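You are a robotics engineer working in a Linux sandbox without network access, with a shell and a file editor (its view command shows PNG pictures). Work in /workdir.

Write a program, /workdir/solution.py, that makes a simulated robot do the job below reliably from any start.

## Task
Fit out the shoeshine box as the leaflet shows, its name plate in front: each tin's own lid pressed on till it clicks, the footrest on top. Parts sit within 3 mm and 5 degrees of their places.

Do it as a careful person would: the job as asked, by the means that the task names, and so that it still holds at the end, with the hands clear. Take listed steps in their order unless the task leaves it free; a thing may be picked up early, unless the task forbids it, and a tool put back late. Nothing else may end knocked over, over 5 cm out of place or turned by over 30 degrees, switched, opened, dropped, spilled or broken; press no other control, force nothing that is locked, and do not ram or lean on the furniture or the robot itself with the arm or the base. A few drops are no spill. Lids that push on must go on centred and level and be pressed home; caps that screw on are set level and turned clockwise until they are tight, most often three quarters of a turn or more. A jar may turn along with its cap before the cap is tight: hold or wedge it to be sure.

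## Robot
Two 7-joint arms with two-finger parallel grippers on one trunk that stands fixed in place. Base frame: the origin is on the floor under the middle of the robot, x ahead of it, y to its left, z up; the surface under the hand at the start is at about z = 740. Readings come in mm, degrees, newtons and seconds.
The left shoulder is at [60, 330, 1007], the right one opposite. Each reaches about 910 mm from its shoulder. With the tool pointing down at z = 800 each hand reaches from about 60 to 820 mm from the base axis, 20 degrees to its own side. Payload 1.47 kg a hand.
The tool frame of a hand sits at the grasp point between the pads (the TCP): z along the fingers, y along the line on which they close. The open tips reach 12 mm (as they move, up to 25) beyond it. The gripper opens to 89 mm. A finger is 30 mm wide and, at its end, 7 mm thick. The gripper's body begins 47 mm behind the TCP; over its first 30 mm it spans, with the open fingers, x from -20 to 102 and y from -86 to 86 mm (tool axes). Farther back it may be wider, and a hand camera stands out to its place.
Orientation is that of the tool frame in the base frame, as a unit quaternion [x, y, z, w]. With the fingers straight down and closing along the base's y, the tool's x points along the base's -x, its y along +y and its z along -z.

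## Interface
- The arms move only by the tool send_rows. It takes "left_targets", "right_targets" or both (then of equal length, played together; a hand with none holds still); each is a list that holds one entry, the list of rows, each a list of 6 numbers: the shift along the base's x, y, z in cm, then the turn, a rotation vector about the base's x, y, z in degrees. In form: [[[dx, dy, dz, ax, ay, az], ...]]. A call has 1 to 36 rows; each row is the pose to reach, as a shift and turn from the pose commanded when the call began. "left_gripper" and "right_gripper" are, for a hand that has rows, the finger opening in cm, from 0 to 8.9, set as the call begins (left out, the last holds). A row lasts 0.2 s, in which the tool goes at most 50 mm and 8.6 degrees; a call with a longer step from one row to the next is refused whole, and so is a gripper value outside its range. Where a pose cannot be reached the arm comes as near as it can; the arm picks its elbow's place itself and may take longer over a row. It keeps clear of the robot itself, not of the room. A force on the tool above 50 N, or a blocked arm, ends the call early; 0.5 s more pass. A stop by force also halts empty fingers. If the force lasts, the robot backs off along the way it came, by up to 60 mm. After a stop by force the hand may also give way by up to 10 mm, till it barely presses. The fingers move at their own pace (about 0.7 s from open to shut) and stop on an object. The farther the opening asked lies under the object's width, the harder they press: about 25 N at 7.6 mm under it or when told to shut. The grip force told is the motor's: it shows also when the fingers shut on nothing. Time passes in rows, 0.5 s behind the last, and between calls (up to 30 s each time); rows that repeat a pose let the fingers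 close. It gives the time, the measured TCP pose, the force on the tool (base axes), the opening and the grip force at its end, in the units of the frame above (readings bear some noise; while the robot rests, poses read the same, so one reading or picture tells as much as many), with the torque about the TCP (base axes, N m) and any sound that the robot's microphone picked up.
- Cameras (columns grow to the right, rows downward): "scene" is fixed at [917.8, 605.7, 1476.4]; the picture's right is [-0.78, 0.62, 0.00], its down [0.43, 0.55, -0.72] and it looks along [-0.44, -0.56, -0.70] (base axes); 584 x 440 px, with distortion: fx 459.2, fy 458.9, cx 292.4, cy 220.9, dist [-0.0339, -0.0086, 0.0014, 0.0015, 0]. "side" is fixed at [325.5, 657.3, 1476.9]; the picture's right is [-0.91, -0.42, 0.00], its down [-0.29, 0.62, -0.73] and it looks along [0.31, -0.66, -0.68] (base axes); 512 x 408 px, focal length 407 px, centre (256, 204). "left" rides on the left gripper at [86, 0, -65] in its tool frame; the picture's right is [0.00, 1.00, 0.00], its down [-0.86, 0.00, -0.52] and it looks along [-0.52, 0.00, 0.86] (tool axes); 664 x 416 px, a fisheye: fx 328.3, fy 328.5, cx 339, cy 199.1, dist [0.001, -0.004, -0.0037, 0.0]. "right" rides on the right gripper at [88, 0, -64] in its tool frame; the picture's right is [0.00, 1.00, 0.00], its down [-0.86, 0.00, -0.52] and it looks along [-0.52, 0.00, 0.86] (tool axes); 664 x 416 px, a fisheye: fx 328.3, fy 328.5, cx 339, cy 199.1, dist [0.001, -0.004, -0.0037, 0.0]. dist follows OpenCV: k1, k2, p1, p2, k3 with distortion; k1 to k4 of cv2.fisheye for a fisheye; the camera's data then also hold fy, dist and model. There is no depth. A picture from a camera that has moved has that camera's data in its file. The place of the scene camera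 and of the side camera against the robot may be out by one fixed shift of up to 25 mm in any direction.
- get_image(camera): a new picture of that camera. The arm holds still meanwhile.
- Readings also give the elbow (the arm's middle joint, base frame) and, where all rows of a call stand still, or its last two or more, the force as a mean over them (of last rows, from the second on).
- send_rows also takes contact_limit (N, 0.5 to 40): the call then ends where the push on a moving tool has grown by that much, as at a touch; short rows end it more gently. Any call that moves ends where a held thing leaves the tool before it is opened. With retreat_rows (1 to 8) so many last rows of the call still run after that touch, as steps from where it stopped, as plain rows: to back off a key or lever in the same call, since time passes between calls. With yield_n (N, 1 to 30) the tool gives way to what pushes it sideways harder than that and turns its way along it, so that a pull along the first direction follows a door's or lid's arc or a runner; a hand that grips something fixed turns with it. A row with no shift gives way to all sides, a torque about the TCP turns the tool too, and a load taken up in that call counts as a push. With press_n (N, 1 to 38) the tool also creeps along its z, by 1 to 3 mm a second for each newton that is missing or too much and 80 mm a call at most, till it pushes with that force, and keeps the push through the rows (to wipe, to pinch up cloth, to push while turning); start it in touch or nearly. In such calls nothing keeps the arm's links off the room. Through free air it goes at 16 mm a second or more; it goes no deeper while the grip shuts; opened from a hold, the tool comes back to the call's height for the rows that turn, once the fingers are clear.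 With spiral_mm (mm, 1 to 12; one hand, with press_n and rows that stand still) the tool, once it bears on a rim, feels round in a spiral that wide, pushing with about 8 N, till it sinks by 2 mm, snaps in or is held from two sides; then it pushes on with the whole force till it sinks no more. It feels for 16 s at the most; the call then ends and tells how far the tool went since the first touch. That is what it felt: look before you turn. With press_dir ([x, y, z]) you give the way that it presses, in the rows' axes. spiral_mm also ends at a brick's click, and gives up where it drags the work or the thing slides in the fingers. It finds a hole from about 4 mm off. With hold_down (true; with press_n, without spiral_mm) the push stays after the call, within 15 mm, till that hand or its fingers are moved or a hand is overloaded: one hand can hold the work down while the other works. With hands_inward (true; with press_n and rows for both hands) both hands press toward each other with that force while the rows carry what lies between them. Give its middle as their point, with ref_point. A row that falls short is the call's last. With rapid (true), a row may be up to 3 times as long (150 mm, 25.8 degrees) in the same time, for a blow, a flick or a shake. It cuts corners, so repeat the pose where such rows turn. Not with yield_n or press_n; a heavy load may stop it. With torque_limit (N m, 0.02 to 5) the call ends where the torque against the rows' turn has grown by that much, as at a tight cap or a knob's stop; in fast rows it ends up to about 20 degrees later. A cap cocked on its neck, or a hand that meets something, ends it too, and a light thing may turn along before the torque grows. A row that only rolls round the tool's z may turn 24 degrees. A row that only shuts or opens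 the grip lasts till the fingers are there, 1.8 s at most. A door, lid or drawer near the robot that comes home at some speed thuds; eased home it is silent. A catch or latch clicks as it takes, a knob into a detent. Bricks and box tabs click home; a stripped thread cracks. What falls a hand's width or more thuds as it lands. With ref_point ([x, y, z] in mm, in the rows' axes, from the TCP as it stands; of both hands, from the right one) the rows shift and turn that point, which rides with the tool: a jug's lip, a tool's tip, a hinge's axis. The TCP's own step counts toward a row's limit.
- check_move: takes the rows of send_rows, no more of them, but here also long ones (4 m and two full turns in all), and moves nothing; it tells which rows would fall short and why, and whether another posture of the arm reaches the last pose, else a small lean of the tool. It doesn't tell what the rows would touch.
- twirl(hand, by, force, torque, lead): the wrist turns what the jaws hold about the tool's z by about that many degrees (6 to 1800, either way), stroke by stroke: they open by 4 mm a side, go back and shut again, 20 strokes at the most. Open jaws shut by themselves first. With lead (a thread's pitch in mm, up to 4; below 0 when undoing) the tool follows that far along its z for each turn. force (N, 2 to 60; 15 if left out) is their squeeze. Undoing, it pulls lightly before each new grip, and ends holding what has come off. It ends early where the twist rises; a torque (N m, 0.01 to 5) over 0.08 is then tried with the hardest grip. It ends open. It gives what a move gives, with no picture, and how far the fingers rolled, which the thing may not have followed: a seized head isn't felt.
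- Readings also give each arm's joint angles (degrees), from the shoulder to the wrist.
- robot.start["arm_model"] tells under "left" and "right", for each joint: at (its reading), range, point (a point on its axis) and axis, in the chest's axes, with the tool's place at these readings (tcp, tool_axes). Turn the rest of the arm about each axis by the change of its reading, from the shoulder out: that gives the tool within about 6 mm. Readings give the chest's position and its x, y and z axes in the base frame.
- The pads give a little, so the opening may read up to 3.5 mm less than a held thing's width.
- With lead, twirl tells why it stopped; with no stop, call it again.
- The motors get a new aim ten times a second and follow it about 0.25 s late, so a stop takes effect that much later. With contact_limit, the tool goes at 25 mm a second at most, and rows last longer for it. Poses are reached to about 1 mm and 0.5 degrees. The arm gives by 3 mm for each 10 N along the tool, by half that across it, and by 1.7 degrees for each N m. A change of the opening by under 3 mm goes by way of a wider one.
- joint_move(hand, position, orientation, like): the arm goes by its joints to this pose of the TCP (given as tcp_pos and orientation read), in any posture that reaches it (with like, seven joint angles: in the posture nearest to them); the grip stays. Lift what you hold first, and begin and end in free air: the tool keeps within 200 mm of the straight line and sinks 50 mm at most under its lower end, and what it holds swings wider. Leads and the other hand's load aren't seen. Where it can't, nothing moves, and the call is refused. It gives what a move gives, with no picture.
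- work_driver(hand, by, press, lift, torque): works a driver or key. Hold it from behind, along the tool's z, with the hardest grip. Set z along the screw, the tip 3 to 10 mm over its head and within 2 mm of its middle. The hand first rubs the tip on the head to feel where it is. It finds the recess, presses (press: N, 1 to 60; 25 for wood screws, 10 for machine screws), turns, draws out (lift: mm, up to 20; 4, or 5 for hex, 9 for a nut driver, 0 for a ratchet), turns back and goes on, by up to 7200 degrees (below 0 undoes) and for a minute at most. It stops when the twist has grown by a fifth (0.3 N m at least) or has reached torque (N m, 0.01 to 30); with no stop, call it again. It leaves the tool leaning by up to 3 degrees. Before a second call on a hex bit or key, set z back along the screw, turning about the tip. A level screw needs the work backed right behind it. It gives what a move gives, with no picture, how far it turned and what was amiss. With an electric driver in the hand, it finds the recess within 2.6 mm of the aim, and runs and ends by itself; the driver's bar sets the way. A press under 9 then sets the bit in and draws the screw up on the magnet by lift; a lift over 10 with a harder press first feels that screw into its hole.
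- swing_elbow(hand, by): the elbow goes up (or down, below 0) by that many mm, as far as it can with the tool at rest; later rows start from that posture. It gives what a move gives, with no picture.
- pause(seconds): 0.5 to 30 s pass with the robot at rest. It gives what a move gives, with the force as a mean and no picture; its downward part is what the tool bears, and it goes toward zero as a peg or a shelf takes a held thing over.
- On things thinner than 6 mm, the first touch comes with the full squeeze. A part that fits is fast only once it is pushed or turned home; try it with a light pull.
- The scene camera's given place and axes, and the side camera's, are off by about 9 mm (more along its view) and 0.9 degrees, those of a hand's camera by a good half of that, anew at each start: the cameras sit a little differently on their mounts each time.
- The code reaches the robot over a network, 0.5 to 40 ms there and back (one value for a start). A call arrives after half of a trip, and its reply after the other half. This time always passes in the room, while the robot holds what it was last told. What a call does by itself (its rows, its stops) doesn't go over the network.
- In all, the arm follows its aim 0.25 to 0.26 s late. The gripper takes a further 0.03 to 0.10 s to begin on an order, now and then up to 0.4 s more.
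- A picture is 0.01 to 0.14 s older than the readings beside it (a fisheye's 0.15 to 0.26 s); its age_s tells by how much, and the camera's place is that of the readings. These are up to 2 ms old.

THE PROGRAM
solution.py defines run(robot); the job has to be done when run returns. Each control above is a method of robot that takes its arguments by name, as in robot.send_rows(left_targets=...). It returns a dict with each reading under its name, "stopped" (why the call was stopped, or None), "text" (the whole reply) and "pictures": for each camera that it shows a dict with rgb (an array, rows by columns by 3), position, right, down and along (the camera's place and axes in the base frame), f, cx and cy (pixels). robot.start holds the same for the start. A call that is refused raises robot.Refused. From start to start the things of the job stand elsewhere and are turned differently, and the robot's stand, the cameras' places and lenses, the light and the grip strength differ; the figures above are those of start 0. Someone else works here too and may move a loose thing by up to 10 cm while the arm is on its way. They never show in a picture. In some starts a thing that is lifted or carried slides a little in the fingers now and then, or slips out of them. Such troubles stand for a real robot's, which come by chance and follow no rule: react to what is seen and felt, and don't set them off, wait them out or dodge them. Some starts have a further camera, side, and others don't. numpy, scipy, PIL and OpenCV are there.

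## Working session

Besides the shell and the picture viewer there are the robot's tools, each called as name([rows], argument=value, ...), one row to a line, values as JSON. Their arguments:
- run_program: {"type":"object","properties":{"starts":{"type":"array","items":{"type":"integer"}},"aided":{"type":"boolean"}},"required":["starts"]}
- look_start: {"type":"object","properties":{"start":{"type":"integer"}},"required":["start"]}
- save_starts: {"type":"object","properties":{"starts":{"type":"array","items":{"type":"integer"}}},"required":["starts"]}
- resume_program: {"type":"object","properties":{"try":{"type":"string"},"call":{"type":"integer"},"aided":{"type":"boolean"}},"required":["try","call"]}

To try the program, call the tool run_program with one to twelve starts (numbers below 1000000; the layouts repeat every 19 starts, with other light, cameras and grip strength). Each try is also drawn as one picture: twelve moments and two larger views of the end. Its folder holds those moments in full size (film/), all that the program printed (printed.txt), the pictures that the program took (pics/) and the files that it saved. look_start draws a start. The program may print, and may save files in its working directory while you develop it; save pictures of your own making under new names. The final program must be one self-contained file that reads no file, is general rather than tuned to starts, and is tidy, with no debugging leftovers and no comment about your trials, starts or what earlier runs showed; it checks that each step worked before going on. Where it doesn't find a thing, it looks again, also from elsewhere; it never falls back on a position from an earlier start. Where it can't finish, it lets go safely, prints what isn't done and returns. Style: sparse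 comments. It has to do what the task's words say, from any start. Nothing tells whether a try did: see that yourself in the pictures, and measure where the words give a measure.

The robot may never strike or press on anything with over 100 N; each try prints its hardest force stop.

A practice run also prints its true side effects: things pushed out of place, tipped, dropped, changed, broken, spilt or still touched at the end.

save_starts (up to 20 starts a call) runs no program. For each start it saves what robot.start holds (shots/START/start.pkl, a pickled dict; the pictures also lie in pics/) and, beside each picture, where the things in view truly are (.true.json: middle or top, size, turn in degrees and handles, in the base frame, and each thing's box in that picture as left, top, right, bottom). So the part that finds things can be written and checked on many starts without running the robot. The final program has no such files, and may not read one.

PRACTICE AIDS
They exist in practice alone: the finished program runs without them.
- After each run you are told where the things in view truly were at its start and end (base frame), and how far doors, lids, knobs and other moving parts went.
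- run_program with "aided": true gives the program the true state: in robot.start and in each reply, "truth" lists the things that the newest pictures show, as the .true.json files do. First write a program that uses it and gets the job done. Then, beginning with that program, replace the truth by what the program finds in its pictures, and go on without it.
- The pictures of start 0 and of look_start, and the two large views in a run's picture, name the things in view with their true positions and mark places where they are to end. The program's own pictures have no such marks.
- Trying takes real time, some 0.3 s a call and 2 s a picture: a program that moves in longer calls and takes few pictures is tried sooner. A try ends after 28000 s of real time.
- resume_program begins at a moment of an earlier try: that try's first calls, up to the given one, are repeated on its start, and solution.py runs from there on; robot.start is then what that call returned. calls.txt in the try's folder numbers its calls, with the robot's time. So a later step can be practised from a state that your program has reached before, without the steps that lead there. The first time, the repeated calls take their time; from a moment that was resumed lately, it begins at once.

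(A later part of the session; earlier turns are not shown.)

```bash
cd /workdir && cat src/d_arm.py src/e_plan.py
```

```text
# ---------------------------------------------------------------- an arm

DOWN = np.diag([-1.0, 1, -1])
CAMERA, CLEAR_SIGHT = np.array([86, 0, -65]), np.array([-0.36, 0, 0.93])


def facing(azimuth, pitch=0.0):
    """Fingers down with the camera towards an azimuth, leaning that way by the pitch."""
    return rot(0, 0, azimuth + 180) @ rot(0, pitch, 0) @ DOWN


class Arm:
    def __init__(self, robot, side, latest):
        self.robot, self.side, self.latest = robot, side, latest
        self.sign = 1 if side == 'left' else -1
        self.shoulder = np.add(latest['chest position'], latest['arm_model'][side]['point'][0])
        self.rest = pose((380, 450 * self.sign, 1020), facing(0))
        self.mount = np.zeros(6)
        self.held = self.grasp = None
        self.shunned, self.clicked = [], False

    @property
    def tool(self):
        return pose(self.latest[f'{self.side}_tcp_pos'],
                    Rotation.from_quat(self.latest[f'{self.side}_orientation']).as_matrix())

    @property
    def width(self):
        return float(self.latest[f'{self.side}_gripper_width'])

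    @property
    def twisted(self):
        return abs(self.latest[f'{self.side}_joint angles'][2]) > 60

    def wrist(self, tools):
        """Estimates of the reach to spare, the wrist's bend and its roll."""
        z = tools[..., :3, 2]
        flange = tools[..., :3, 3] - 246.8 * z - self.shoulder
        along = np.sum(flange * z, -1)
        span = np.hypot(np.linalg.norm(flange - z * along[..., None], axis=-1) - 76, along)
        droop = np.arccos(np.clip((span ** 2 + 351 ** 2 - 298 ** 2) / (702 * span), -1, 1)) + 0.22
        pitch = np.maximum(np.arcsin(unit(flange)[..., 2]) - droop, -0.9)[..., None]
        forearm = unit(flange * (1, 1, 0)) * np.cos(pitch) + Z * np.sin(pitch)
        x, y = (np.sum(forearm * tools[..., :3, k], -1) for k in (0, 1))
        return 648.9 - span, angle(forearm, z), np.degrees(np.arctan2(-y, x))

    def strain(self, tools, rise=0):
        """A cost for how awkward the poses are; inf where the arm can't take them."""
        slack, bend, roll = self.wrist(tools)
        slack = np.minimum(slack, self.wrist(raised(tools, rise))[0])
        tilt = angle(tools[..., :3, 2], -Z)
        flange = tools[..., :3, 3] - 246.8 * tools[..., :3, 2]
        across = -self.sign * flange[..., 1]
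        cost = ((tilt / 50) ** 2 + (roll / 140) ** 4 + (np.maximum(22 - slack, 0) / 13) ** 2
                + (np.maximum(40 - bend, 0) / 15) ** 2 + np.maximum(across + 100, 0) / 250)
        able = ((slack > 5) & (slack < 420) & (abs(roll) < 150) & (bend > 14) & (tilt < 100)
                & (across < 220) & (flange[..., 0] > 200))
        for T in self.shunned:
            able &= (np.linalg.norm((tools - T)[..., :3, 3], axis=-1) > 12) | (abs(tools - T)[..., :3, :3].max((-1, -2)) > 0.2)
        return np.where(able, cost, np.inf)

    def drawn_in(self, tools, spare=10):
        """The poses, shifted towards the shoulder as far as is needed to reach them."""
        for _ in range(3):
            lack = np.maximum(spare - self.wrist(tools)[0], 0)[..., None]
            tools = pose(lack * unit((self.shoulder - backed(tools, 246.8)[..., :3, 3]) * (1, 1, 0))) @ tools
        return tools

    def line(self, a, b, step=45, turn=8):
        """Poses after a up to b, rolling the way that keeps the wrist off its stop."""
        swing = unit(np.cross(a[:3, 2], b[:3, 2])) * angle(a[:3, 2], b[:3, 2])
        first, swung, last = self.wrist(np.array([a, pose(b[:3, 3], rot(swing) @ a[:3, :3]), b]))[2]
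        twist = last - first - wrap(swung - first)
        n = int(max(np.linalg.norm((b - a)[:3, 3]) / step, np.hypot(np.linalg.norm(swing), twist) / turn)) + 1
        t = np.arange(1, n + 1)[:, None] / n
        return list(pose(a[:3, 3] + t * (b - a)[:3, 3], rot(t * swing) @ a[:3, :3] @ rot(t * twist * Z)))

    def skin(self):
        """Points over the hand and what it holds, which may swing a little, in the tool's frame."""
        points = [HAND_SKIN, finger_skin(self.width)[::2]]
        if self.held:
            shape = self.held.shape
            outline = np.r_[shape.corners, shape.edges[::5, :3]]
            points += [apply(spin(0, swing, 0) @ inv(self.grasp.T), outline) for swing in (-5, 5)]
        return np.concatenate(points)

    def route(self, start, end, relief):
        """Poses that go up from the start, over all that is in the way, and down to the end."""
        across = np.array([start] + self.line(start, end, 35))
        for _ in range(2):
            height = across[:, 2, 3] + relief.lift(across, self.skin(), 16, 18)
            height = np.minimum(np.maximum.accumulate(height), np.maximum.accumulate(height[::-1])[::-1])
            k = np.arange(len(height))
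            across[:, 2, 3] = (height - 15 * abs(k - k[:, None])).max(1)
            across = self.drawn_in(across, 4)
        return [across[0], *across, across[-1], across[-1], *self.line(across[-1], end, 20)]

    def rows(self, poses):
        start, rows, last = self.tool, [], np.zeros(3)
        for T in poses:
            turn = turn_of(T @ inv(start))
            last = min((turn + 360 * k * unit(turn) for k in (0, -1, 1)), key=lambda v: np.linalg.norm(v - last))
            rows.append([*map(float, (T - start)[:3, 3] / 10), *map(float, last)])
        return {f'{self.side}_targets': [rows]}

    def can_follow(self, way):
        poses = [self.tool]
        for T in way:
            poses += self.line(poses[-1], T, 300, 45)
        return 'short' not in self.robot.check_move(**self.rows(poses[1:37]))['text']

    def note(self, reply):
        self.latest.update(reply)
        self.clicked |= 'snap' in reply['text'] or 'click' in reply['text']
        if self.held:
            self.held.T = self.tool @ inv(self.grasp.T)
        return reply

    def send(self, poses, **options):
        """One call along the poses; tells whether it got to their end."""
        reply = self.note(self.robot.send_rows(**self.rows(poses), **options))
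        if self.held and ('left the tool' in (reply['stopped'] or '') or self.width < 0.5 * self.grasp.width):
            part, self.held = self.held, None
            raise Dropped(part)
        return not reply['stopped'] and 'out of reach' not in reply['text']

    def go(self, way, step=45, **options):
        poses = [self.tool]
        for T in way:
            poses += self.line(poses[-1], T, step)
        for k in range(1, len(poses), 20):
            if not self.send(poses[k:k + 20], **options):
                return False
        return True

    def travel(self, end, relief, **options):
        if not self.go(self.route(self.tool, end, relief) + [end], 30 if self.held else 45, **options):
            self.shunned.append(end)
            raise Trouble(f'the {self.side} arm was held up on its way')

    def feel(self, end, force=4, step=5):
        """Moves gently towards a pose; tells whether it got there without touching anything."""
        return self.go([end], step, contact_limit=force)

    def reach(self, end, tolerance, points=np.zeros((1, 3))):
        """Feels its way to a pose and corrects it till the points of the tool's frame are where they should be."""
        for _ in range(5):
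            if not self.feel(end, 5):
                return False
            if np.linalg.norm(placed(self.tool - end, points) * (1, 1, 0.6), axis=1).max() < tolerance:
                break
        return True

    def foot(self):
        """The lowest corners of the held part, in the tool's frame."""
        corners = self.held.shape.corners * (self.held.kind not in ROUND)
        return apply(inv(self.grasp.T), corners[corners[:, 2] == 0])

    def set_down(self, tool):
        """Lowers the held part till it stands, and again if that is not quite on the spot; tells whether it is down."""
        for attempt in range(4):
            if attempt:
                self.go([raised(self.tool, 2), raised(tool, rest + 2)], 2)
            self.feel(raised(tool, -8), 3, 1.5)
            rest = (self.tool - tool)[2, 3]
            if np.linalg.norm(placed(self.tool - tool, self.foot())[:, :2].mean(0)) < 0.8:
                break
        return rest < 12

    def insert(self, tool, entry):
        """Lowers the held part into its slots; where it catches, tries the likeliest spot not tried yet."""
        spots = np.moveaxis(np.mgrid[-8:8.1:0.25, -8:8.1:0.25], 0, -1)
        closing = unit(tool[:2, 1])
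        odds = np.exp(-0.5 * (spots @ closing / 0.9) ** 2) / (1 + (spots @ (closing[::-1] * (1, -1)) / 1.5) ** 2)
        aim, level = tool, entry
        for _ in range(32):
            if self.feel(raised(aim, level - 6), 3, 1.2):
                for _ in range(2):
                    self.feel(raised(aim, -8), 8, 3)
            rest, misses = (self.tool - tool)[2, 3], placed(self.tool - tool, self.foot())[:, :2]
            if rest < 7.5:
                return rest > -5
            if rest < level - 6:
                odds = np.exp(-0.5 * np.sum((spots - misses.mean(0)) ** 2, -1))
            odds *= 1 - 0.8 * (abs(spots[..., None, :] - misses).max((-1, -2)) < 0.9)
            level = min(level, rest)
            aim = pose((*spots.reshape(-1, 2)[gaussian_filter(odds, 2).argmax()], 0)) @ tool
            self.go([raised(self.tool, 2.5), raised(aim, rest + 2.5)], 3)
        return False

    def push(self, tool, forces):
        """Presses down at a pose, each time harder, till something clicks; tells whether it did."""
        self.clicked = False
        for force in forces:
            if not self.clicked:
                self.feel(raised(tool, -10), force, 3)
        return self.clicked

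    def opening(self, width):
        return {f'{self.side}_gripper': float(np.clip(width, 0, 89)) / 10}

    def grip(self, width):
        self.send([self.tool], **self.opening(width))

    def let_go(self, gap, back=45):
        self.held = None
        self.grip(self.width + 2 * gap)
        self.go([self.drawn_in(backed(self.tool, back), 3)], 12)

    def home(self):
        self.note(self.robot.joint_move(
            hand=self.side, position=self.rest[:3, 3].tolist(), like=[-20, -25, 0, 130, 0, 75, -20],
            orientation=Rotation.from_matrix(self.rest[:3, :3]).as_quat().tolist()))

    def photo(self):
        picture = self.robot.get_image(camera=self.side)['pictures'][self.side]
        return View(picture, self.mount, self.tool, self.width)

# ---------------------------------------------------------------- choosing grasps

def crowding(tools, widths, relief):
    """A cost for how near the hands come to things (inf where they touch), and how far each finger may open."""
    cost, gaps = np.full(len(tools), np.inf), np.zeros(len(tools))
    free = relief.lift(tools, HAND_SKIN, 16, 4) == 0
    for width in np.unique(widths[free]):
        k = np.flatnonzero(free & (widths == width))
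        k = k[relief.lift(tools[k], finger_skin(width), 0, 0.7) == 0]
        for gap, margin, price in ((7, 4, 0), (3, 3, 0.5), (2.5, 2, 1.5), (2, 1, 2.5), (2, 0, 4)):
            fits = relief.lift(tools[k], finger_skin(width + 2 * gap), margin, 0.7) == 0
            cost[k[fits]], gaps[k[fits]], k = price, gap, k[~fits]
    return cost, gaps


class Stances:
    """For each arm and grasp, the easiest way to have the hand at a part that lies at T."""

    def __init__(self, arms, part, T, grasps, relief, rise=20, leans=(0,)):
        # A divider in its rails follows a hand that leans a little, which lengthens the reach.
        slants = np.array([nudged(np.eye(4), np.r_[0, 0, 0, lean * Y], Z * 30) for lean in leans])
        turns = (slants[:, None] @ twins(part.kind)).reshape(-1, 4, 4)
        tools = T @ turns[:, None] @ np.array([g.T for g in grasps])
        cost = np.array([arm.strain(tools, rise) for arm in arms])
        cost += np.repeat(np.abs(leans) / 6, len(turns) // len(leans))[:, None]
        able, gaps = np.isfinite(cost).any(0), np.zeros(tools.shape[:2])
        widths = np.broadcast_to([g.width for g in grasps], able.shape)
        crowd, gaps[able] = crowding(tools[able], widths[able], relief)
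        cost[:, able] += crowd
        best = cost.argmin(1)
        self.T, self.cost, self.turn, self.gap = T, cost.min(1), turns[best], gaps[best, np.arange(len(grasps))]


def free_places(part, relief, count=30):
    """Poses on level, empty ground where the part could be set aside."""
    chance = np.random.default_rng(2)
    spots = np.c_[chance.uniform(340, 700, 1500), chance.normal(0, 170, 1500), np.zeros(1500)]
    poses = pose(spots, rot(np.outer(chance.integers(12, size=1500) * 30, Z)) @ LIES[part.kind][0])
    poses = poses @ pose(-part.shape.centre)
    points = placed(poses, np.r_[part.shape.corners, part.shape.edges[::5, :3]])
    high, low = relief.under(points, 24).max(1), relief.under(points, -10).min(1)
    poses[:, 2, 3] += high - points[..., 2].min(1)
    return poses[(high - low < 0.5) & (high < BOARD_Z + 0.5) & (abs(spots[:, 1]) < 380)][:count]


class Meeting:
    """Where one arm can pass a part, held by one grasp, to the other arm's grasp."""
    POINT = np.array([480, 0, 950])

    def __init__(self, giver, taker, part, held, taken):
        self.cost = np.inf
        hand = Shape([block(*spans, 'unknown') for spans in HAND] + finger_bodies(held.width)
                     + finger_bodies(held.width + 14), 0)
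        skin = np.r_[HAND_SKIN, finger_skin(taken.width), finger_skin(taken.width + 14)]
        azimuth, tilt, roll = np.mgrid[-45:46:15, 30:91:15, 0:360:15].reshape(3, -1)
        R = rot(np.outer(azimuth - 90 * giver.sign, Z)) @ rot(np.outer(-tilt, Y)) @ DOWN @ rot(np.outer(roll, Z))
        poses = pose(self.POINT, R @ held.T[:3, :3].T) @ pose(-part.shape.centre)
        strain = giver.strain(poses @ held.T)
        for turn in twins(part.kind)[::6 if part.kind in ROUND else 1]:
            tools = poses @ turn @ taken.T
            cost = np.where(tools[:, 1, 2] * giver.sign > 0.35, strain + taker.strain(tools), np.inf)
            if cost.min() < self.cost and hand.material_at(apply(inv(held.T) @ turn @ taken.T, skin), 6).max() < 0:
                self.cost, self.T, self.turn = cost.min(), poses[cost.argmin()], turn


class Plan:
    """The next move of the cheapest way to bring a part to its goal (to any free place, if that is None).

    Without a holder it is a pick; with one it is the goal, a free place, or a meeting with the other arm.
    """
    SET_ASIDE, HAND_OVER = 5, 6

    def __init__(self, arms, part, goal, relief, stands, holder=None):
        grasps = GRASPS[part.name] + ([Grasp(holder.grasp.T, holder.grasp.width, np.inf)] if holder else [])
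        self.arms, self.part, self.grasps = arms, part, grasps
        self.own = np.array([g.cost for g in grasps])
        self.to_go, self.moves = np.full((2, len(grasps)), np.inf), {}
        if holder:
            first = np.full_like(self.to_go, np.inf)
            first[arms.index(holder), -1] = 0
        else:
            upright = part.kind == 'divider' and part.T[2, 2] > 0.95
            self.start = Stances(arms, part, part.T, grasps, relief, 20, (0, -5, 5, -9, 9) if upright else (0,))
            first = self.start.cost + self.own
        if goal is not None:
            self.offer(Stances(arms, part, goal, grasps, relief, 50), 0)
        if np.isfinite(first).any() and (first + self.to_go).min() > (first.min() + self.SET_ASIDE + 1):
            self.add_detours(relief, [*stands, *free_places(part, relief)], goal is None, first)
        a, k = np.unravel_index((first + self.to_go).argmin(), first.shape)
        self.cost, self.index = (first + self.to_go)[a, k], (a, k)
        self.arm, self.grasp, self.move = arms[a], grasps[k], self.moves.get((a, k))

    def offer(self, stances, rest):
        for index in zip(*np.nonzero(stances.cost + rest < self.to_go)):
            self.to_go[index], self.moves[index] = stances.cost[index] + rest, stances

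    def add_detours(self, relief, places, anywhere, first):
        arms, part, grasps = self.arms, self.part, self.grasps
        places = [Stances(arms, part, T, grasps, relief) for T in places]
        meetings = {}
        for attempt in range(4):
            for place in places:
                self.offer(place, 0 if anywhere else (place.cost + self.own + self.to_go).min() + self.SET_ASIDE)
            if attempt == 1 and (first + self.to_go).min() > 16:
                square = [k for k, g in enumerate(grasps) if abs(g.T[:3, 2]).max() > 0.999 or g.cost == np.inf]
                meetings = {(a, k, j): Meeting(arms[a], arms[1 - a], part, grasps[k], grasps[j])
                            for a, k, j in itertools.product((0, 1), square, square) if grasps[j].cost < np.inf}
            for (a, k, j), meeting in meetings.items():
                cost = 0.3 * meeting.cost + self.own[j] + self.to_go[1 - a, j] + self.HAND_OVER
                if cost < self.to_go[a, k]:
                    self.to_go[a, k], self.moves[a, k], meeting.grasp = cost, meeting, grasps[j]

    def pose_at(self, stances):
        """The tool's pose and the fingers' gap for the chosen arm and grasp."""
        return stances.T @ stances.turn[self.index] @ self.grasp.T, stances.gap[self.index]

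    def next_pose(self):
        """Where the hand goes with the part."""
        return self.move.T @ self.grasp.T if isinstance(self.move, Meeting) else self.pose_at(self.move)[0]
```

```bash
cd /workdir && cat src/f_job.py
```

```text
# ---------------------------------------------------------------- the job

# Views for the left hand, mirrored for the right: spot from the box's middle, distance, azimuth, pitch.
FIRST_LOOK = [(-20, 90, 390, 0, 10), (-20, 40, 370, -50, 10)]
SURVEY = [(-10, 60, 340, 0, 10), (90, 90, 300, 0, 25), (20, 50, 290, 60, 0), (20, 130, 310, -70, 0),
          (-225, 110, 300, 0, 0), (-215, 410, 300, 0, 0), (10, 310, 300, 70, 0), (30, 470, 300, 0, 0),
          (170, 390, 300, 0, 25)]
SECOND_SURVEY = [(-140, 0, 280, -60, 0), (0, 20, 280, 30, 15), (130, 200, 280, -40, 25), (-60, 240, 280, -40, 0),
                 (-290, 250, 280, 50, 0), (-130, 500, 280, -50, 0), (120, 500, 280, 30, 25)]
# The room that is left free round the spot where a part went missing.
UNSURE = Shape([block(both(130), both(130), (0, 110), 'unknown')], 0)


def offset(part, goal):
    """How far a part's foot and middle are from their places, and by how much it is turned."""
    height = part.shape.corners[:, 2].max()
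    shift = np.linalg.norm(placed(part.T - goal, np.outer((0, height / 2), Z)), axis=1).max()
    turn = angle(part.T[:3, 2], goal[:3, 2])
    if part.kind not in ROUND:
        turn = max(turn, 90 - abs(90 - angle(part.T[:3, 0], goal[:3, 0])))
    return shift, turn


class Job:
    def __init__(self, robot):
        latest = dict(robot.start)
        self.arms = [Arm(robot, side, latest) for side in ('left', 'right')]
        self.bench = Thing('bench', BENCH, pose((640, 0, BOARD_Z)))
        self.box = Thing('box', BOX)
        self.seats = {Thing(name, SHAPES[name]): seat for step in STEPS for name, seat in step}
        self.fitted, self.aside, self.last_seen = set(), [], {}
        self.moves, self.puts, self.presses = Counter(), Counter(), Counter()
        self.reviewed, self.shaken = set(), False

    def things(self, *but):
        """All that is known to stand on the table."""
        but += tuple(arm.held for arm in self.arms)
        return [t for t in (self.bench, self.box, *self.seats) if t.T is not None and t not in but]

    def relief(self, *but):
        return Relief(self.things(*but) + [Thing('unsure', UNSURE, pose((*spot[:2], BOARD_Z)))
                                           for part, spot in self.last_seen.items() if part.T is None])

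    def tin_of(self, lid):
        return next(t for t in self.seats if t.name == lid.name.replace('lid', 'tin'))

    def goal(self, part):
        if part.kind == 'lid':
            return pose(self.tin_of(part).T[:3, 3] + Z * LID_SEAT, self.box.T[:3, :3])
        return self.box.T @ self.seats[part]

    def rails(self, name):
        return [self.bench.T @ pose((*spot, 0)) for spot in RAILS if 'divider' in name]

    def other(self, arm):
        return self.arms[arm is self.arms[0]]

    def park(self, arm):
        if np.linalg.norm((arm.tool - arm.rest)[:3, 3]) > 15:
            arm.travel(arm.rest, self.relief())
            arm.home()

    def use(self, arm):
        self.park(self.other(arm))
        if arm.twisted and not arm.held:
            self.park(arm)
        return arm

    def nearest_arm(self, point):
        return self.use(min(self.arms, key=lambda arm: np.linalg.norm(point - arm.shoulder)
                            + 0.15 * np.linalg.norm(point - arm.tool[:3, 3])))

    # ------------------------------------------------------------ looking

    def look(self, arm, point, distance, azimuth, pitch=0):
        R, relief = facing(azimuth, pitch), self.relief()
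        tool = arm.drawn_in(pose(point - R @ (CAMERA + distance * CLEAR_SIGHT), R), 15)
        tool[0, 3] = max(tool[0, 3], 290)
        arm.travel(arm.drawn_in(raised(tool, relief.lift(tool, arm.skin(), 16, 25)), 12), relief)
        return arm.photo()

    def look_round(self, arm, point, distance):
        """Two views of a point from different sides."""
        azimuth = heading(point - arm.shoulder)
        first = -65 * np.sign(arm.wrist(arm.tool)[2] or 1)
        return [self.look(arm, point, distance, azimuth + side) for side in (first, -first)]

    def survey(self, spots):
        views = []
        for arm in self.arms:
            self.use(arm)
            for dx, dy, distance, azimuth, pitch in spots:
                point = self.bench.T[:3, 3] + (dx, dy * arm.sign, 0)
                views.append(self.look(arm, point, distance, azimuth * arm.sign, pitch))
        return views

    def on_table(self, points):
        dx, dy, _ = (points - self.bench.T[:3, 3]).T
        return (abs(dy) < 585) & (dx > -440) & (dx < 330)

    def seek(self, views):
        """Searches the views for the missing parts; tells whether all are found."""
        missing = [t for t in self.seats if t.T is None]
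        return len(identify(missing, views, self.things(), self.on_table, self.rails)) == len(missing)

    def take_stock(self):
        """Finds the box and all parts, and calibrates the hand cameras on the way."""
        for arm in self.arms:
            arm.home()
        views = self.survey(FIRST_LOOK)
        for spots in (SURVEY, SECOND_SURVEY):
            for arm in self.arms:
                arm.mount[:] = 0
            for view in views:
                view.place()
            self.box.T = find_box(views, [self.bench])
            self.bench.T = pose(self.box.T[:3, 3])
            views += self.survey(spots)
            if calibrate(self.box, views) > 0.45:
                break
        else:
            raise Hopeless('the box is not found')
        self.bench.T = pose(self.box.T[:3, 3])
        if not self.seek(views):
            self.seek(views + self.survey(SECOND_SURVEY))
        for name in ('short divider', 'post'):
            pair = [t for t in self.seats if t.name == name]
            if all(t.T is not None for t in pair) and pair[0].centre[1] > pair[1].centre[1]:
                pair[0].T, pair[1].T = pair[1].T, pair[0].T

    def lose(self, part):
        self.last_seen[part], part.T = part.centre, None
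        self.fitted.discard(part)

    def find_again(self, part):
        views = []
        if part in self.last_seen:
            point = np.r_[self.last_seen[part][:2], BOARD_Z]
            arm = self.nearest_arm(point)
            views = self.look_round(arm, point, 290) + [self.look(arm, point + X * 60, 290, 0, 20)]
            self.seek(views)
        for spots in (SURVEY, SECOND_SURVEY):
            if part.T is None:
                views += self.survey(spots)
                self.seek(views)
        if part.T is None:
            raise Hopeless(f'the {part.name} is nowhere to be seen')
        for thing in self.things(self.bench, self.box, part, *self.fitted):
            if np.linalg.norm(thing.centre - part.centre) < 200 and not self.still_there(thing, views):
                self.lose(thing)

    def still_there(self, part, views):
        """Whether the views agree with where a part is thought to be, or don't show that place."""
        trial, others = Thing(part.name, part.shape, part.T), self.things(part)
        for view in views:
            view.set_backdrop(others)
        return (rate(part.shape, part.T[None], views)[2][0] < 0.3
                or belief(trial, views, fit(trial, views, others, (2, 1.5, 1), RESTING / 10)) > 0.6)

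    def confirm(self, part, views):
        """Measures a part in fresh views; tells whether it is where it was thought to be."""
        others, start = self.things(part), part.T
        for view in views:
            view.set_backdrop(others)
        if belief(part, views, measure(part, views, others)) > 0.8:
            tell_ends(part, views, others)
            return True
        part.T = start
        return False

    def box_in(self, views):
        """The box as the views show it, and how well they bear that out; several views also trim the camera."""
        trial = Thing('box', BOX, self.box.T)
        others = self.things(self.box) + [arm.held for arm in self.arms if arm.held]
        support = fit(trial, views, others, (3, 2, 1.5, 1), RESTING)
        if support > 0.45 and len(views) > 1:
            support = fit(trial, views, others, (2.5, 1.5, 1), RESTING, mounts=[views[0].mount], play=MOUNT_TRIM)
        return trial, support

    def follow_box(self, arm, views):
        """Measures the box, which is loose, and moves all that is in it along."""
        inside = [t for t in self.things(self.bench, self.box)
                  if (abs(apply(inv(self.box.T), t.centre))[:2] < (85, 155)).all()]

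        def shift(T):
            for thing in inside:
                thing.T = T @ inv(self.box.T) @ thing.T
            self.box.T = T

        box, support = self.box_in(views)
        if support < 0.4:
            views = self.look_round(arm, self.box.T[:3, 3], 350)
            shift(find_box(views, self.things(self.box, *inside)))
            box, support = self.box_in(views)
            if support < 0.3:
                raise Hopeless('the box is not found')
        shift(box.T)

    def check_seat(self, part, views, limit):
        """Measures a part that should be in its place; tells whether it sits there well."""
        goal, others = self.goal(part), self.things(part)
        level, free = (Thing(part.name, part.shape, goal) for _ in range(2))
        support = fit(level, views, others, (4, 3, 2, 1.5, 1), LEVEL if part.kind == 'divider' else RESTING)
        if support < max(0.55 if part.kind == 'divider' else 0.3, 0.75 * fit(free, views, others, (4, 3, 2, 1.5, 1))):
            return False
        shift, turn = offset(level, goal)
        part.T = raised(level.T, (goal - level.T)[2, 3])
        return shift < limit and (turn < 4 or part.kind == 'post')

    def check_hold(self, arm, views):
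        """Corrects the grasp if the part has slid between the pads."""
        part = arm.held
        if part.kind in ('tin', 'lid') or len(views) > 1:
            trial = Thing(part.name, part.shape, part.T)
            support = fit_in_hand(trial, arm.tool, views)
            slide = (trial.centre - part.centre) * (1, 1, 0.5)
            if support > 0.4 and (np.linalg.norm(slide) > 2 or offset(trial, part.T)[1] > 4):
                part.T, arm.grasp = trial.T, Grasp(inv(trial.T) @ arm.tool, arm.grasp.width)

    def review(self):
        """Looks over the whole box and takes up again what no longer sits well."""
        arm = self.nearest_arm(self.box.centre)
        views = sum((self.look_round(arm, apply(self.box.T, (0, y, 30)), 240) for y in both(65)), [])
        self.follow_box(arm, views)
        self.fitted = {part for part in self.fitted if self.check_seat(part, views, 2.5)}
        self.shaken = False

    # ------------------------------------------------------------ taking hold

    def plan(self, part, goal, relief, holder=None):
        stands = [T for T in self.rails(part.name)
                  if not any(overlap(Thing(part.name, part.shape, T), t) for t in self.things(part, self.bench))]
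        return Plan(self.arms, part, goal, relief, stands, holder)

    def plan_pick(self, part, goal):
        """A plan whose first moves the robot agrees it can make, or None."""
        relief = self.relief(part)
        for _ in range(10):
            plan = self.plan(part, goal, relief)
            if plan.cost == np.inf:
                break
            arm, tool = self.use(plan.arm), plan.pose_at(plan.start)[0]
            way = [arm.drawn_in(backed(tool, 45), 4), tool, raised(tool, 15)]
            then = plan.next_pose()
            if not arm.can_follow(way):
                arm.shunned.append(tool)
            elif not arm.can_follow(way + [arm.drawn_in(raised(then, 50), 4), then]):
                arm.shunned.append(then)
            else:
                return plan
        return None

    def make_room(self, part, goal):
        """Chooses a neighbour to set aside, because it keeps the fingers from a part."""
        loose = self.things(part, self.bench, self.box, *self.fitted, *self.aside)
        loose.sort(key=lambda t: KDTree(apply(t.T, t.shape.edges[:, :3])).query(apply(part.T, part.shape.corners))[0].min())
        for count in (1, 2):
            for group in itertools.combinations(loose[:3], count):
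                if self.plan(part, goal, self.relief(part, *group)).cost < np.inf:
                    return self.aside.insert(0, group[0])
        raise Hopeless(f'there is no way to take hold of the {part.name}')

    def close_on(self, arm, part, tool, grasp):
        """Goes in from before the tool's pose and grips the part."""
        if not arm.reach(tool, 1.2) and np.linalg.norm((arm.tool - tool)[:3, 3]) > 2.5:
            arm.shunned.append(tool)
            arm.go([arm.drawn_in(backed(tool, 45), 4)], 12)
            raise Trouble(f'the fingers met something beside the {part.name}')
        opening = arm.width
        arm.grip(0)
        if not -4 < arm.width - grasp.width < 3:
            arm.grip(opening)
            arm.go([arm.drawn_in(backed(tool, 45), 4)], 12)
            raise Trouble(f'the fingers missed the {part.name}')
        miss = (inv(tool) @ arm.tool)[:3, 3] * (1, 0, 1)
        arm.held, arm.grasp = part, Grasp(grasp.T @ pose(miss), grasp.width)
        part.T = arm.tool @ inv(arm.grasp.T)

    def pick(self, part):
        goal = None if part in self.aside else self.goal(part)
        plan = self.plan_pick(part, goal)
        if not plan:
            return self.make_room(part, goal)
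        arm, (tool, gap) = plan.arm, plan.pose_at(plan.start)
        arm.travel(arm.drawn_in(backed(tool, 45), 4), self.relief(), **arm.opening(plan.grasp.width + 2 * gap))
        if fit(Thing(part.name, part.shape, part.T), [arm.photo()], self.things(part), (2, 1.5, 1), RESTING / 20) < 0.2:
            return self.lose(part)
        self.close_on(arm, part, tool, plan.grasp)
        rise = self.relief().lift(part.T, part.shape.edges[:, :3], 3, 4)
        arm.feel(arm.drawn_in(raised(arm.tool, np.clip(rise, 10, 50)), 2), 15, 8)

    def hand_over(self, giver, meeting):
        part, taker, relief = giver.held, self.other(giver), self.relief()
        grasp = meeting.turn @ meeting.grasp.T
        lift = max(relief.lift(meeting.T @ giver.grasp.T, giver.skin(), 16, 25),
                   relief.lift(meeting.T @ grasp, HAND_SKIN, 16, 25))
        giver.travel(raised(meeting.T, lift) @ giver.grasp.T, relief)
        taker.travel(backed(part.T @ grasp, 90), relief, **taker.opening(meeting.grasp.width + 14))
        self.check_hold(giver, [giver.photo(), taker.photo()])
        tool = part.T @ grasp
        taker.go([backed(tool, 40)], 15)
        try:
            self.close_on(taker, part, tool, meeting.grasp)
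        except Trouble:
            taker.go([backed(tool, 120)], 20)
            self.park(taker)
            raise
        giver.let_go(7, 110)
        self.park(giver)

    # ------------------------------------------------------------ putting down

    def carry(self, arm):
        """Takes the held part to its place, to a free spot, or to the other hand."""
        part = arm.held
        goal = None if part in self.aside else self.goal(part)
        for _ in range(12):
            plan = self.plan(part, goal, self.relief(), arm)
            if plan.cost == np.inf:
                goal = None
            elif not arm.can_follow([arm.drawn_in(raised(plan.next_pose(), 50), 4), plan.next_pose()]):
                arm.shunned.append(plan.next_pose())
            elif isinstance(plan.move, Meeting):
                return self.hand_over(arm, plan.move)
            else:
                return self.put(arm, plan, plan.move.T is goal)
        raise Hopeless(f'there is no way to put the {part.name} down')

    def put(self, arm, plan, final):
        part, turn, relief = arm.held, plan.move.turn[plan.index], self.relief()
        tool = plan.next_pose()
        arm.travel(arm.drawn_in(raised(tool, relief.lift(tool, arm.skin(), 8, 12)), 4), relief)
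        view = arm.photo()
        self.check_hold(arm, [view])
        if final:
            box, support = self.box_in([view])
            if support < 0.3 or offset(box, self.box.T)[0] > 4:
                before = self.box.T
                self.follow_box(arm, self.look_round(arm, self.box.centre, 300))
                if offset(self.box, before)[0] > 4:
                    raise Trouble('the box has moved')
                arm.travel(arm.drawn_in(raised(tool, relief.lift(tool, arm.skin(), 8, 12)), 4), relief)
        tool = plan.move.T @ turn @ arm.grasp.T
        entry = ENTRY.get(part.kind, 0) if final else 12 * (part.kind == 'divider' and plan.move.T[2, 2] > 0.9)
        self.puts[part] += final
        arm.reach(raised(tool, entry + 7), 0.6, arm.foot())
        if final and part.kind == 'lid':
            if arm.push(tool, (6, 12, 16)):
                part = self.join(part, arm)
                arm.set_down(self.goal(part) @ turn @ arm.grasp.T)
        elif not (arm.insert(tool, entry) if entry else arm.set_down(tool)) and final:
            arm.feel(arm.drawn_in(raised(tool, entry + 25), 4), 15, 8)
            self.aside.insert(0, part)
            self.shaken = True
            raise Trouble(f'the {part.name} does not go into its place')
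        part.T = raised(part.T, (tool - arm.tool)[2, 3])
        self.aside = [t for t in self.aside if t is not part]
        arm.let_go(min(plan.move.gap[plan.index], 4))

    def join(self, lid, holder=None):
        """From its click on, a lid is one with its tin."""
        tin = self.tin_of(lid)
        closed = Thing(f'closed {tin.name}', SHAPES[f'closed {tin.name}'], lid.T @ pose(-Z * LID_SEAT))
        self.seats = {closed if t is tin else t: seat for t, seat in self.seats.items() if t is not lid}
        self.fitted.discard(tin)
        if holder:
            holder.held, holder.grasp = closed, Grasp(raised(holder.grasp.T, LID_SEAT), holder.grasp.width)
        return closed

    def press(self, part):
        """Presses a lid or a divider with the shut fingers; tells whether it has gone home."""
        goal, (_, half, top) = self.goal(part), part.shape.corners.max(0)
        self.presses[part] += 1
        home = []
        for y in (0,) if part.kind == 'lid' else both(0.65 * half):
            touches = [grasp.T for grasp in pinches(0, X, Z, [(0, y, top)], (0, 30))]
            tools = np.concatenate(goal @ (np.eye(4)[None] if y else twins(part.kind))[:, None] @ touches)
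            crowd = crowding(raised(tools, 4), np.zeros(len(tools)), self.relief(part))[0]
            cost = np.array([arm.strain(tools, 30) + crowd for arm in self.arms])
            if cost.min() == np.inf:
                return False
            a, k = np.unravel_index(cost.argmin(), cost.shape)
            arm, tool = self.use(self.arms[a]), tools[k]
            arm.travel(raised(tool, 30), self.relief(), **arm.opening(0))
            clicked = arm.push(tool, (12, 22) if part.kind == 'lid' else (8, 8))
            home.append(clicked if part.kind == 'lid' else abs(arm.tool - tool)[2, 3] < 2)
            arm.go([raised(tool, 40)], 12)
        return all(home)

    # ------------------------------------------------------------ the steps

    def attend(self, part):
        """Looks closely at a part, and then accepts it, presses it home or picks it up."""
        arm = self.nearest_arm(part.centre)
        views = self.look_round(arm, part.centre, 150 + 0.8 * part.shape.radius)
        near = part not in self.aside and offset(part, self.goal(part))[0] < 12
        if near:
            self.follow_box(arm, views)
        if near and part.kind != 'lid':
            seated = self.check_seat(part, views, 2.4 if part.kind in ENTRY else min(1.5 + 0.3 * self.puts[part], 2.4))
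            if part.kind == 'divider':
                seated = (notches_shown(part, views, self.things(part)) > -0.05
                          and (seated or self.presses[part] < 3 and self.press(part)))
            if seated:
                return self.fitted.add(part)
        if not self.confirm(part, views):
            return self.lose(part)
        if near and part.kind == 'lid' and self.presses[part] < self.puts[part]:
            if offset(part, self.goal(part))[1] < 8 and np.linalg.norm((part.T - self.goal(part))[:2, 3]) < 3:
                return self.press(part) and self.join(part)
        if near and part.kind == 'lid':
            self.aside.append(part)
            self.shaken = True
        self.pick(part)

    def advance(self):
        """Makes the next move; tells whether there was one left to make."""
        holder = next((arm for arm in self.arms if arm.held), None)
        lost = [part for part in self.seats if part.T is None]
        waiting = self.aside + [part for part in self.seats if part not in self.fitted]
        part = holder.held if holder else next(iter(lost + waiting), None)
        stage = part.kind if part else 'end'
        self.moves[part] += 1
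        if self.moves[part] > 30:
            raise Hopeless(f'the {part.name} will not go into its place' if part else 'the parts do not stay in place')
        try:
            if holder:
                self.carry(holder)
            elif lost:
                self.find_again(part)
            elif not self.aside and (self.shaken or stage in {'post', 'end'} - self.reviewed):
                self.review()
                self.reviewed.add(stage)
            elif part:
                self.attend(part)
            else:
                return False
        except Dropped as trouble:
            print(trouble)
            self.lose(trouble.part)
            self.shaken = True
        except Trouble as trouble:
            print(trouble)
        return True

    def do(self):
        self.take_stock()
        while self.advance():
            pass

    def finish(self):
        for arm in self.arms:
            if arm.held:
                arm.feel(raised(arm.tool, TABLE_Z - arm.tool[2, 3]))
                arm.let_go(6)
            self.park(arm)


def run(robot):
    job = Job(robot)
    for stage in (job.do, job.finish):
        try:
            stage()
        except (Trouble, Hopeless, robot.Refused) as trouble:
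            print(f'Stopped: {trouble}')
    undone = [part.name for part in job.seats if part not in job.fitted]
    print(f"Not done: {', '.join(undone)}" if undone else 'The box is fitted out.')
```

```bash
cd /workdir && cat src/z_debug.py dev.py ed.py sum.sh crop.py t21.py; ls; ls runs
```

```text
# ======== practice-only logging
import pickle, time, traceback
np.set_printoptions(precision=1, suppress=True, linewidth=220)
LOG = open('log.txt', 'w'); META = []; TRUTH = []; STATE = {'calls': 0}; T0 = time.time()
def log(*a):
    print(*a, file=LOG, flush=True)
def kind_of(n):
    for k, v in (('lid', None), ('tin', None), ('post', 'post'), ('brush', 'brush'), ('bottle', 'bottle'), ('dauber', 'dauber'), ('box', 'box')):
        if k in n and (k != 'tin' or n.endswith('tin')): return v or n.split()[1] + ' ' + k
    return n
def err(t, T=None):
    T = t.T if T is None else T
    if T is None: return 'lost'
    c = apply(T, t.shape.centre if 'closed' not in t.name else Z * 18); L = [u for u in TRUTH if kind_of(u['name']) == (t.name if 'closed' not in t.name else t.name[7:-3] + 'lid') and u['centre'][1] > -790]
    if not L: return f'at {c}'
    u = min(L, key=lambda u: np.linalg.norm(c - u['centre']))
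    s = f"err {c - u['centre']} tilt {angle(T[:3, 2], Z):.1f}/{u['tilt']}"
    if t.kind not in ROUND and u['tilt'] < 10: s += ' yaw %.1f' % (wrap(2 * (heading(T[:3, 0]) - u['yaw'] - 90 * (t.kind != 'post'))) / 2)
    return s
def extra(r):
    return [l[:200] for l in r['text'].split('\n') if l.strip() and not any(k in l for k in ('clock', 'tcp_pos', 'orientation', 'ft_force', '_moment', 'gripper_width', 'grip_force', 'joint angles', '_elbow', 'chest', 'joints allow', 'mean force', 'as much as was asked'))]
class Spy:
    def __init__(s, robot): s.r = robot; s.start = robot.start; s.Refused = robot.Refused; TRUTH[:] = robot.start.get('truth') or []
    def __getattr__(s, name):
        def call(**kw):
            STATE['calls'] += 1; r = getattr(s.r, name)(**kw)
            if name == 'get_image':
                if r.get('truth') is not None:
                    names = {u['name'] for u in r['truth']}
                    TRUTH[:] = r['truth'] + [u for u in TRUTH if u['name'] not in names]
            elif name == 'check_move':
                if 'short' in r['text'] or STATE.setdefault('cm', 0) < 1: log('   check_move', repr(r['text'][:500])); STATE['cm'] = 1
            elif [l for l in extra(r) if 'heard: snap' not in l]:
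                h = kw.get('hand') or ('left' if 'left_targets' in kw else 'right')
                log('   !', STATE['calls'], h, np.array(r[h + '_tcp_pos']), 'J', np.round(r[h + '_joint angles']), extra(r))
            return r
        return call
def trace(cls, name, after, before=None):
    old = getattr(cls, name) if cls else globals()[name]
    def new(*a, **k):
        b = before(*a, **k) if before else None
        r = old(*a, **k); after(r, b, *a, **k); return r
    setattr(cls, name, new) if cls else globals().__setitem__(name, new)
def _photo(v, b, arm):
    job = STATE['job']
    META.append(dict(side=arm.side, tool=arm.tool, width=arm.width, mount=arm.mount, call=STATE['calls'], truth=list(TRUTH), held=arm.held and arm.held.name,
                     things=[(t.name, t.T) for t in (job.bench, job.box, *job.seats)], cam={k: x for k, x in v.picture.items() if k != 'rgb'}))
trace(Arm, 'photo', _photo)
trace(Job, '__init__', lambda r, b, job, robot: STATE.update(job=job))
trace(None, 'calibrate', lambda r, b, box, views: log('calibrate %.2f' % r, box.T[:3, 3], err(box), [a.mount for a in STATE['job'].arms]))
trace(None, 'identify', lambda r, b, missing, *a: [log('  found' if t in r else '  MISSING', t.name, *(('%.2f' % t.score, t.centre.round(), err(t)) if t in r else ())) for t in missing])
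trace(None, 'belief', lambda r, b, t, v, sup: STATE.update(belief='belief %.2f support %.2f' % (r, sup)))
trace(None, 'fit', lambda r, b, t, *a, **k: STATE.update(fits=STATE.get('fits', [])[-3:] + [(r, t, t.T)]))
trace(Job, 'attend', lambda *a, **k: None, lambda job, part: log(f'== {part.name}{" ASIDE" * (part in job.aside)} pic {len(META)} call {STATE["calls"]} t {time.time() - T0:.0f}'))
trace(Job, 'review', lambda r, b, job: log(' reviewed; struck', [t.name for t in b - job.fitted]), lambda job: (log('== review pic', len(META), 'call', STATE['calls']), set(job.fitted))[1])
trace(Job, 'confirm', lambda r, b, job, part, views: log(' confirm', r, STATE['belief'], err(part)))
trace(Job, 'still_there', lambda r, b, job, part, views: log('  still_there', part.name, r, STATE['belief'], err(part)), lambda *a: STATE.update(belief='unseen'))
trace(Job, 'box_in', lambda r, b, job, views: log('  box %d views %.2f' % (len(views), r[1]), 'moved', (r[0].T - job.box.T)[:2, 3], err(r[0])))
trace(Job, 'check_seat', lambda r, b, job, part, views, lim: log(' seat', part.name, r, 'support %.2f %.2f' % tuple(f[0] for f in STATE['fits'][-2:]), 'off', np.array(offset(part, job.goal(part))), err(part)))
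def _hold(r, b, job, arm, views):
    f = STATE['fits'][-1]
    log('  hold', 'prior', err(arm.held, b), *(('| fit %.2f' % f[0], err(arm.held, f[2]), 'taken' if arm.held.T is not b else '') if f[1].name == arm.held.name else ()), 'pic', len(META) - 1)
trace(Job, 'check_hold', _hold, lambda job, arm, views: (STATE.update(fits=[(0, job.box, None)]), arm.held.T)[1])
def _plan(plan, b, job, part, goal):
    if not plan: return log(' NO PLAN')
    a, gap = plan.pose_at(plan.start); n = plan.next_pose()
    log(' plan', plan.arm.side, 'cost %.1f' % plan.cost, 'w', plan.grasp.width, 'gap', gap, 'at', plan.grasp.T[:3, 3], 'tilt %.0f>%.0f' % (angle(a[:3, 2], -Z), angle(n[:3, 2], -Z)), 'az %.0f' % heading(n[:3, 0]), 'wrist', np.round(plan.arm.wrist(a)), np.round(plan.arm.wrist(n)), 'goal' if plan.move.T is goal else type(plan.move).__name__)
trace(Job, 'plan_pick', _plan)
def J(arm): return np.round(arm.latest[arm.side + '_joint angles'])
trace(Job, 'close_on', lambda r, b, job, arm, part, tool, g: log('  gripped %.1f' % arm.width, 'hover support %.2f' % b, 'call', STATE['calls']), lambda *a: STATE['fits'][-1][0])
trace(Arm, 'insert', lambda r, b, arm, tool, entry: log('  inserted', r, (arm.tool - tool)[:3, 3], 'calls', STATE['calls'] - b, 'from call', b), lambda *a: STATE['calls'])
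trace(Arm, 'set_down', lambda r, b, arm, tool: log('  set_down', r, (arm.tool - tool)[:3, 3], 'calls', STATE['calls'] - b), lambda *a: STATE['calls'])
trace(Arm, 'push', lambda r, b, arm, tool, f: log('  pushed', r, (arm.tool - tool)[:3, 3], 'calls', STATE['calls'] - b), lambda *a: STATE['calls'])
trace(Job, 'press', lambda r, b, job, part: log('  PRESS', part.name, r))
trace(Job, 'lose', lambda r, b, job, part: log(' LOST', part.name, 'last fit %.2f' % STATE['fits'][-1][0], 'pic', len(META) - 1, 'call', STATE['calls']))
trace(Job, 'hand_over', lambda r, b, job, *a: log('  handed over'))
_init = Trouble.__init__
Trouble.__init__ = lambda s, *a: (log(' TROUBLE', *a, 'call', STATE['calls'], 'pic', len(META) - 1), _init(s, *a))[1]
_run = run
def run(robot):
    try:
        _run(Spy(robot))
    except Exception:
        log(traceback.format_exc()); print(traceback.format_exc()[-1500:])
    finally:
        log('end t %.0f cpu %.0f calls %d pics %d' % (time.time() - T0, time.process_time(), STATE['calls'], len(META))); pickle.dump(META, open('meta.pkl', 'wb'))
import glob,pickle,time,sys
for f in sorted(glob.glob('/workdir/src/[a-y]_*.py')): exec(compile(open(f).read(),f,'exec'))
from PIL import Image
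from mont import mont
RUN={s:glob.glob(f'/workdir/runs/00[78]_start{s}')[0] for s in range(19,38)}
def load(d,mounts=None,uniq=True):
    S=pickle.load(open(d+'/shots.pkl','rb')); mounts=mounts or {'left':np.zeros(6),'right':np.zeros(6)}; V=[]
    for p in S:
        if uniq and V and np.linalg.norm(V[-1].tool[:3,3]-p['tcp'][0])<4 : continue
        V.append(View(p,mounts[p['hand']],pose(*p['tcp']),p['width'])); V[-1].side=p['hand']; V[-1].tag=p['tag']
    return V,mounts
def truths(V):
    d={}
    for v in V:
        for t in v.picture['truth'] or []: d.update({(t['name'],tuple(t['centre'])):t} if kind_of(t['name']) in [*SHAPES,'box'] and (t['name']!='post') and t['centre'][1]>-760 else {})
    return list(d.values())
def draw(v,things,others=(),s=2,crop=None,col=(0,255,255)):
    im=np.clip(v.rgb*(1.1),0,255).astype(np.uint8); im=cv2.resize(im,None,fx=s,fy=s,interpolation=cv2.INTER_CUBIC)
    for t in things:
        _,px,n=v.edges_in_sight(t,list(others))
        for p,k in zip(px,n):
            q=(p+.5)*s-.5; d=np.array([-k[1],k[0]])*1.0
            cv2.line(im,tuple(np.round((q-d)*16).astype(int)),tuple(np.round((q+d)*16).astype(int)),col,1,cv2.LINE_AA,4)
    if crop is not None:
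        c,r=crop; c=(v.project(np.array([c],float))[0]*s).astype(int); im=np.pad(im,((2*r,2*r),(2*r,2*r),(0,0)))
        c=np.clip(c,-r,np.array(im.shape[1::-1])-3*r-1); im=im[c[1]+r:c[1]+3*r,c[0]+r:c[0]+3*r]
    return im
np.set_printoptions(precision=2,suppress=True,linewidth=170)
def kind_of(n):
    for k,v in (('lid',None),('tin',None),('post','post'),('brush','brush'),('bottle','bottle'),('dauber','dauber'),('box','box')):
        if k in n and (k!='tin' or n.endswith('tin')): return v or n.split()[1]+' '+k
    return n
def true_thing(t):
    """pose from truth when it is unambiguous, else None"""
    k=kind_of(t['name'])
    if k not in SHAPES: return None
    sh=SHAPES[k]
    if k=='post':
        if t['tilt']==90: R=rot(0,0,t['yaw'])@rot(90,0,0)
        elif t['tilt']==0: R=rot(0,0,t['yaw'])
        else: return None
    elif t['tilt']==0: R=rot(0,0,t['yaw']+90)
    else: return None
    return Thing(k,sh,pose(np.array(t['centre'])-R@sh.centre,R))
def loadrun(d):
    """views of a run of the real program; .meta holds the state at the time"""
    if not d.startswith('/'): d=glob.glob(f'/workdir/runs/{d}*')[0]
    M=pickle.load(open(d+'/meta.pkl','rb')); P=[p for p in sorted(glob.glob(d+'/pics/*.png'),key=lambda p:int(p.split('/')[-1].split('_')[0])) if '/000_' not in p]
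    assert len(P)==len(M),(len(P),len(M))
    class L:
        cache={}
        def __len__(s): return len(M)
        def __getitem__(s,k):
            if k not in s.cache:
                m=M[k]; v=View(dict(m['cam'],rgb=np.array(Image.open(P[k]).convert('RGB'))),m['mount'],m['tool'],m['width']); v.meta=m; s.cache[k]=v
            return s.cache[k]
    return L()
def scene(m):
    return [Thing(n,{'bench':BENCH,'box':BOX}.get(n) or SHAPES[n],T) for n,T in m['things'] if T is not None]
def save(im,name): Image.fromarray(im).save('/workdir/v/'+name)
def edit(f,*pairs):
    s=open('/workdir/src/'+f).read()
    for a,b in pairs:
        assert s.count(a)==1,(f,a,s.count(a))
        s=s.replace(a,b)
    open('/workdir/src/'+f,'w').write(s)
def between(f,a,b,new):
    s=open('/workdir/src/'+f).read(); i=s.index(a); j=s.index(b,i) if b else len(s)
    open('/workdir/src/'+f,'w').write(s[:i]+new+s[j:])
#!/bin/bash
for d in /workdir/runs/$1*; do echo "--- $(basename $d)"; grep -E "TROUBLE|LOST|False|MISSING|PRESS|   !|NO PLAN|ASIDE|handed|Traceback|Error|end t|struck \['|calls [0-9][0-9] |found [a-z ]* (0\.|1\.[01])|Meeting|Stances|would fall|check_move .*short" $d/log.txt | cut -c1-${2:-200} | head -${3:-40}; done
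"""crop.py RUN name at k1 k2 ... : crops round the believed pose (state at picture 'at') of the thing nearest..."""
exec(open('/workdir/dev.py').read())
a=sys.argv[1:]; V=loadrun(a[0]); ims=[]
for item in a[2:]:
    at,ks=item.split(':'); S=scene(V[int(at)].meta)
    for k in map(int,ks.split(',')):
        v=V[k]; P=[t for t in S if a[1] in t.name]; p=min(P,key=lambda t:angle(t.centre-v.eye,v.T[:3,2]))
        im=draw(v,P,S,2,(p.centre,220)).copy(); cv2.putText(im,str(k),(5,20),0,0.7,(255,255,255),2); ims.append(im)
while len(ims)%3 and len(ims)>3: ims.append(ims[0]*0)
save(np.concatenate([np.concatenate(ims[i:i+3],1) for i in range(0,len(ims),3)],0),'a.png')
exec(open('/workdir/dev.py').read())
class R:
    start=pickle.load(open('/workdir/shots/0/start.pkl','rb'))
V=loadrun('017_start67'); S=scene(V[110].meta); job=Job(R); job.bench.T,job.box.T=S[0].T,S[1].T; job.seats={t:None for t in S[2:]}
p=S[-1]; t=time.time(); rel=job.relief(p); plan=job.plan(p,None,rel); print(plan.cost,time.time()-t)
print([(g.T[:3,3].round(),c) for g,c in zip(plan.grasps,plan.start.cost.min(0)) if c<np.inf]); print(len(free_places(p,rel)))
print([(t.name,t.centre.round()) for t in S[-3:]], apply(S[-2].T,S[-2].shape.corners).min(0),apply(S[-2].T,S[-2].shape.corners).max(0))
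save(np.concatenate([draw(V[k],S[-3:],S,1) for k in (110,111)],1),'a.png')
for g in GRASPS['footrest']:
    if abs(g.T[1,3])>60:
        for tw in twins('footrest'):
            tool=(p.T@tw@g.T)[None]
            print(tool[0,:3,3].round(),[a.strain(tool,20) for a in job.arms],rel.lift(tool,HAND_SKIN,16,4),rel.lift(tool,finger_skin(42),0,0.7))
print(len(GRASPS['footrest']),p.T)
g=[g for g in GRASPS['footrest'] if abs(g.T[1,3])>60][2]; tool=(p.T@g.T)[None]
for gap,margin in ((7,4),(3,3),(2.5,2),(2,1),(2,0),(0,0)):
    pts=placed(tool,finger_skin(42+2*gap))[0]; d=rel.under(pts,margin)+.7-pts[:,2]; print(gap,margin,d.max(),pts[d.argmax()])
print(crowding(tool,np.array([42]),rel), Stances(job.arms,p,p.T,[g],rel).cost)
__pycache__
build.sh
calib.pkl
calib0.py
cam.py
colours.pkl
crop.py
dev.py
ed.py
exp
fix003.npy
found19.pkl
found20.pkl
found21.pkl
found22.pkl
found23.pkl
found24.pkl
found25.pkl
found26.pkl
found27.pkl
found28.pkl
found29.pkl
found30.pkl
found31.pkl
found32.pkl
found33.pkl
found34.pkl
found35.pkl
found36.pkl
found37.pkl
hist.py
meas.py
mont.py
o1.txt
o2.txt
pics
pp.sh
runs
shots
show.py
solution.py
src
start0
sum.sh
t1.py
t10.py
t11.py
t12.py
t13.py
t14.py
t15.py
t16.py
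t17.py
t18.py
t19.py
t2.py
t20.py
t21.py
t22.py
t23.py
t3.py
t4.py
t5.py
t6.py
t7.py
t8.py
t9.py
tools_truth.py
v
002_start0
003_start0
004_start9
005_start9
006_start0
007_start19
007_start20
007_start21
007_start22
007_start23
007_start24
007_start25
007_start26
007_start27
007_start28
008_start29
008_start30
008_start31
008_start32
008_start33
008_start34
008_start35
008_start36
008_start37
009_start0
010_start0
011_start38
011_start39
011_start40
011_start41
011_start42
011_start43
012_start57
013_start57
013_start60
013_start64
014_start60
015_start57
016_start57
016_start60
016_start65
017_start58
017_start59
017_start61
017_start62
017_start67
017_start68
018_start39
018_start42
018_start67
```

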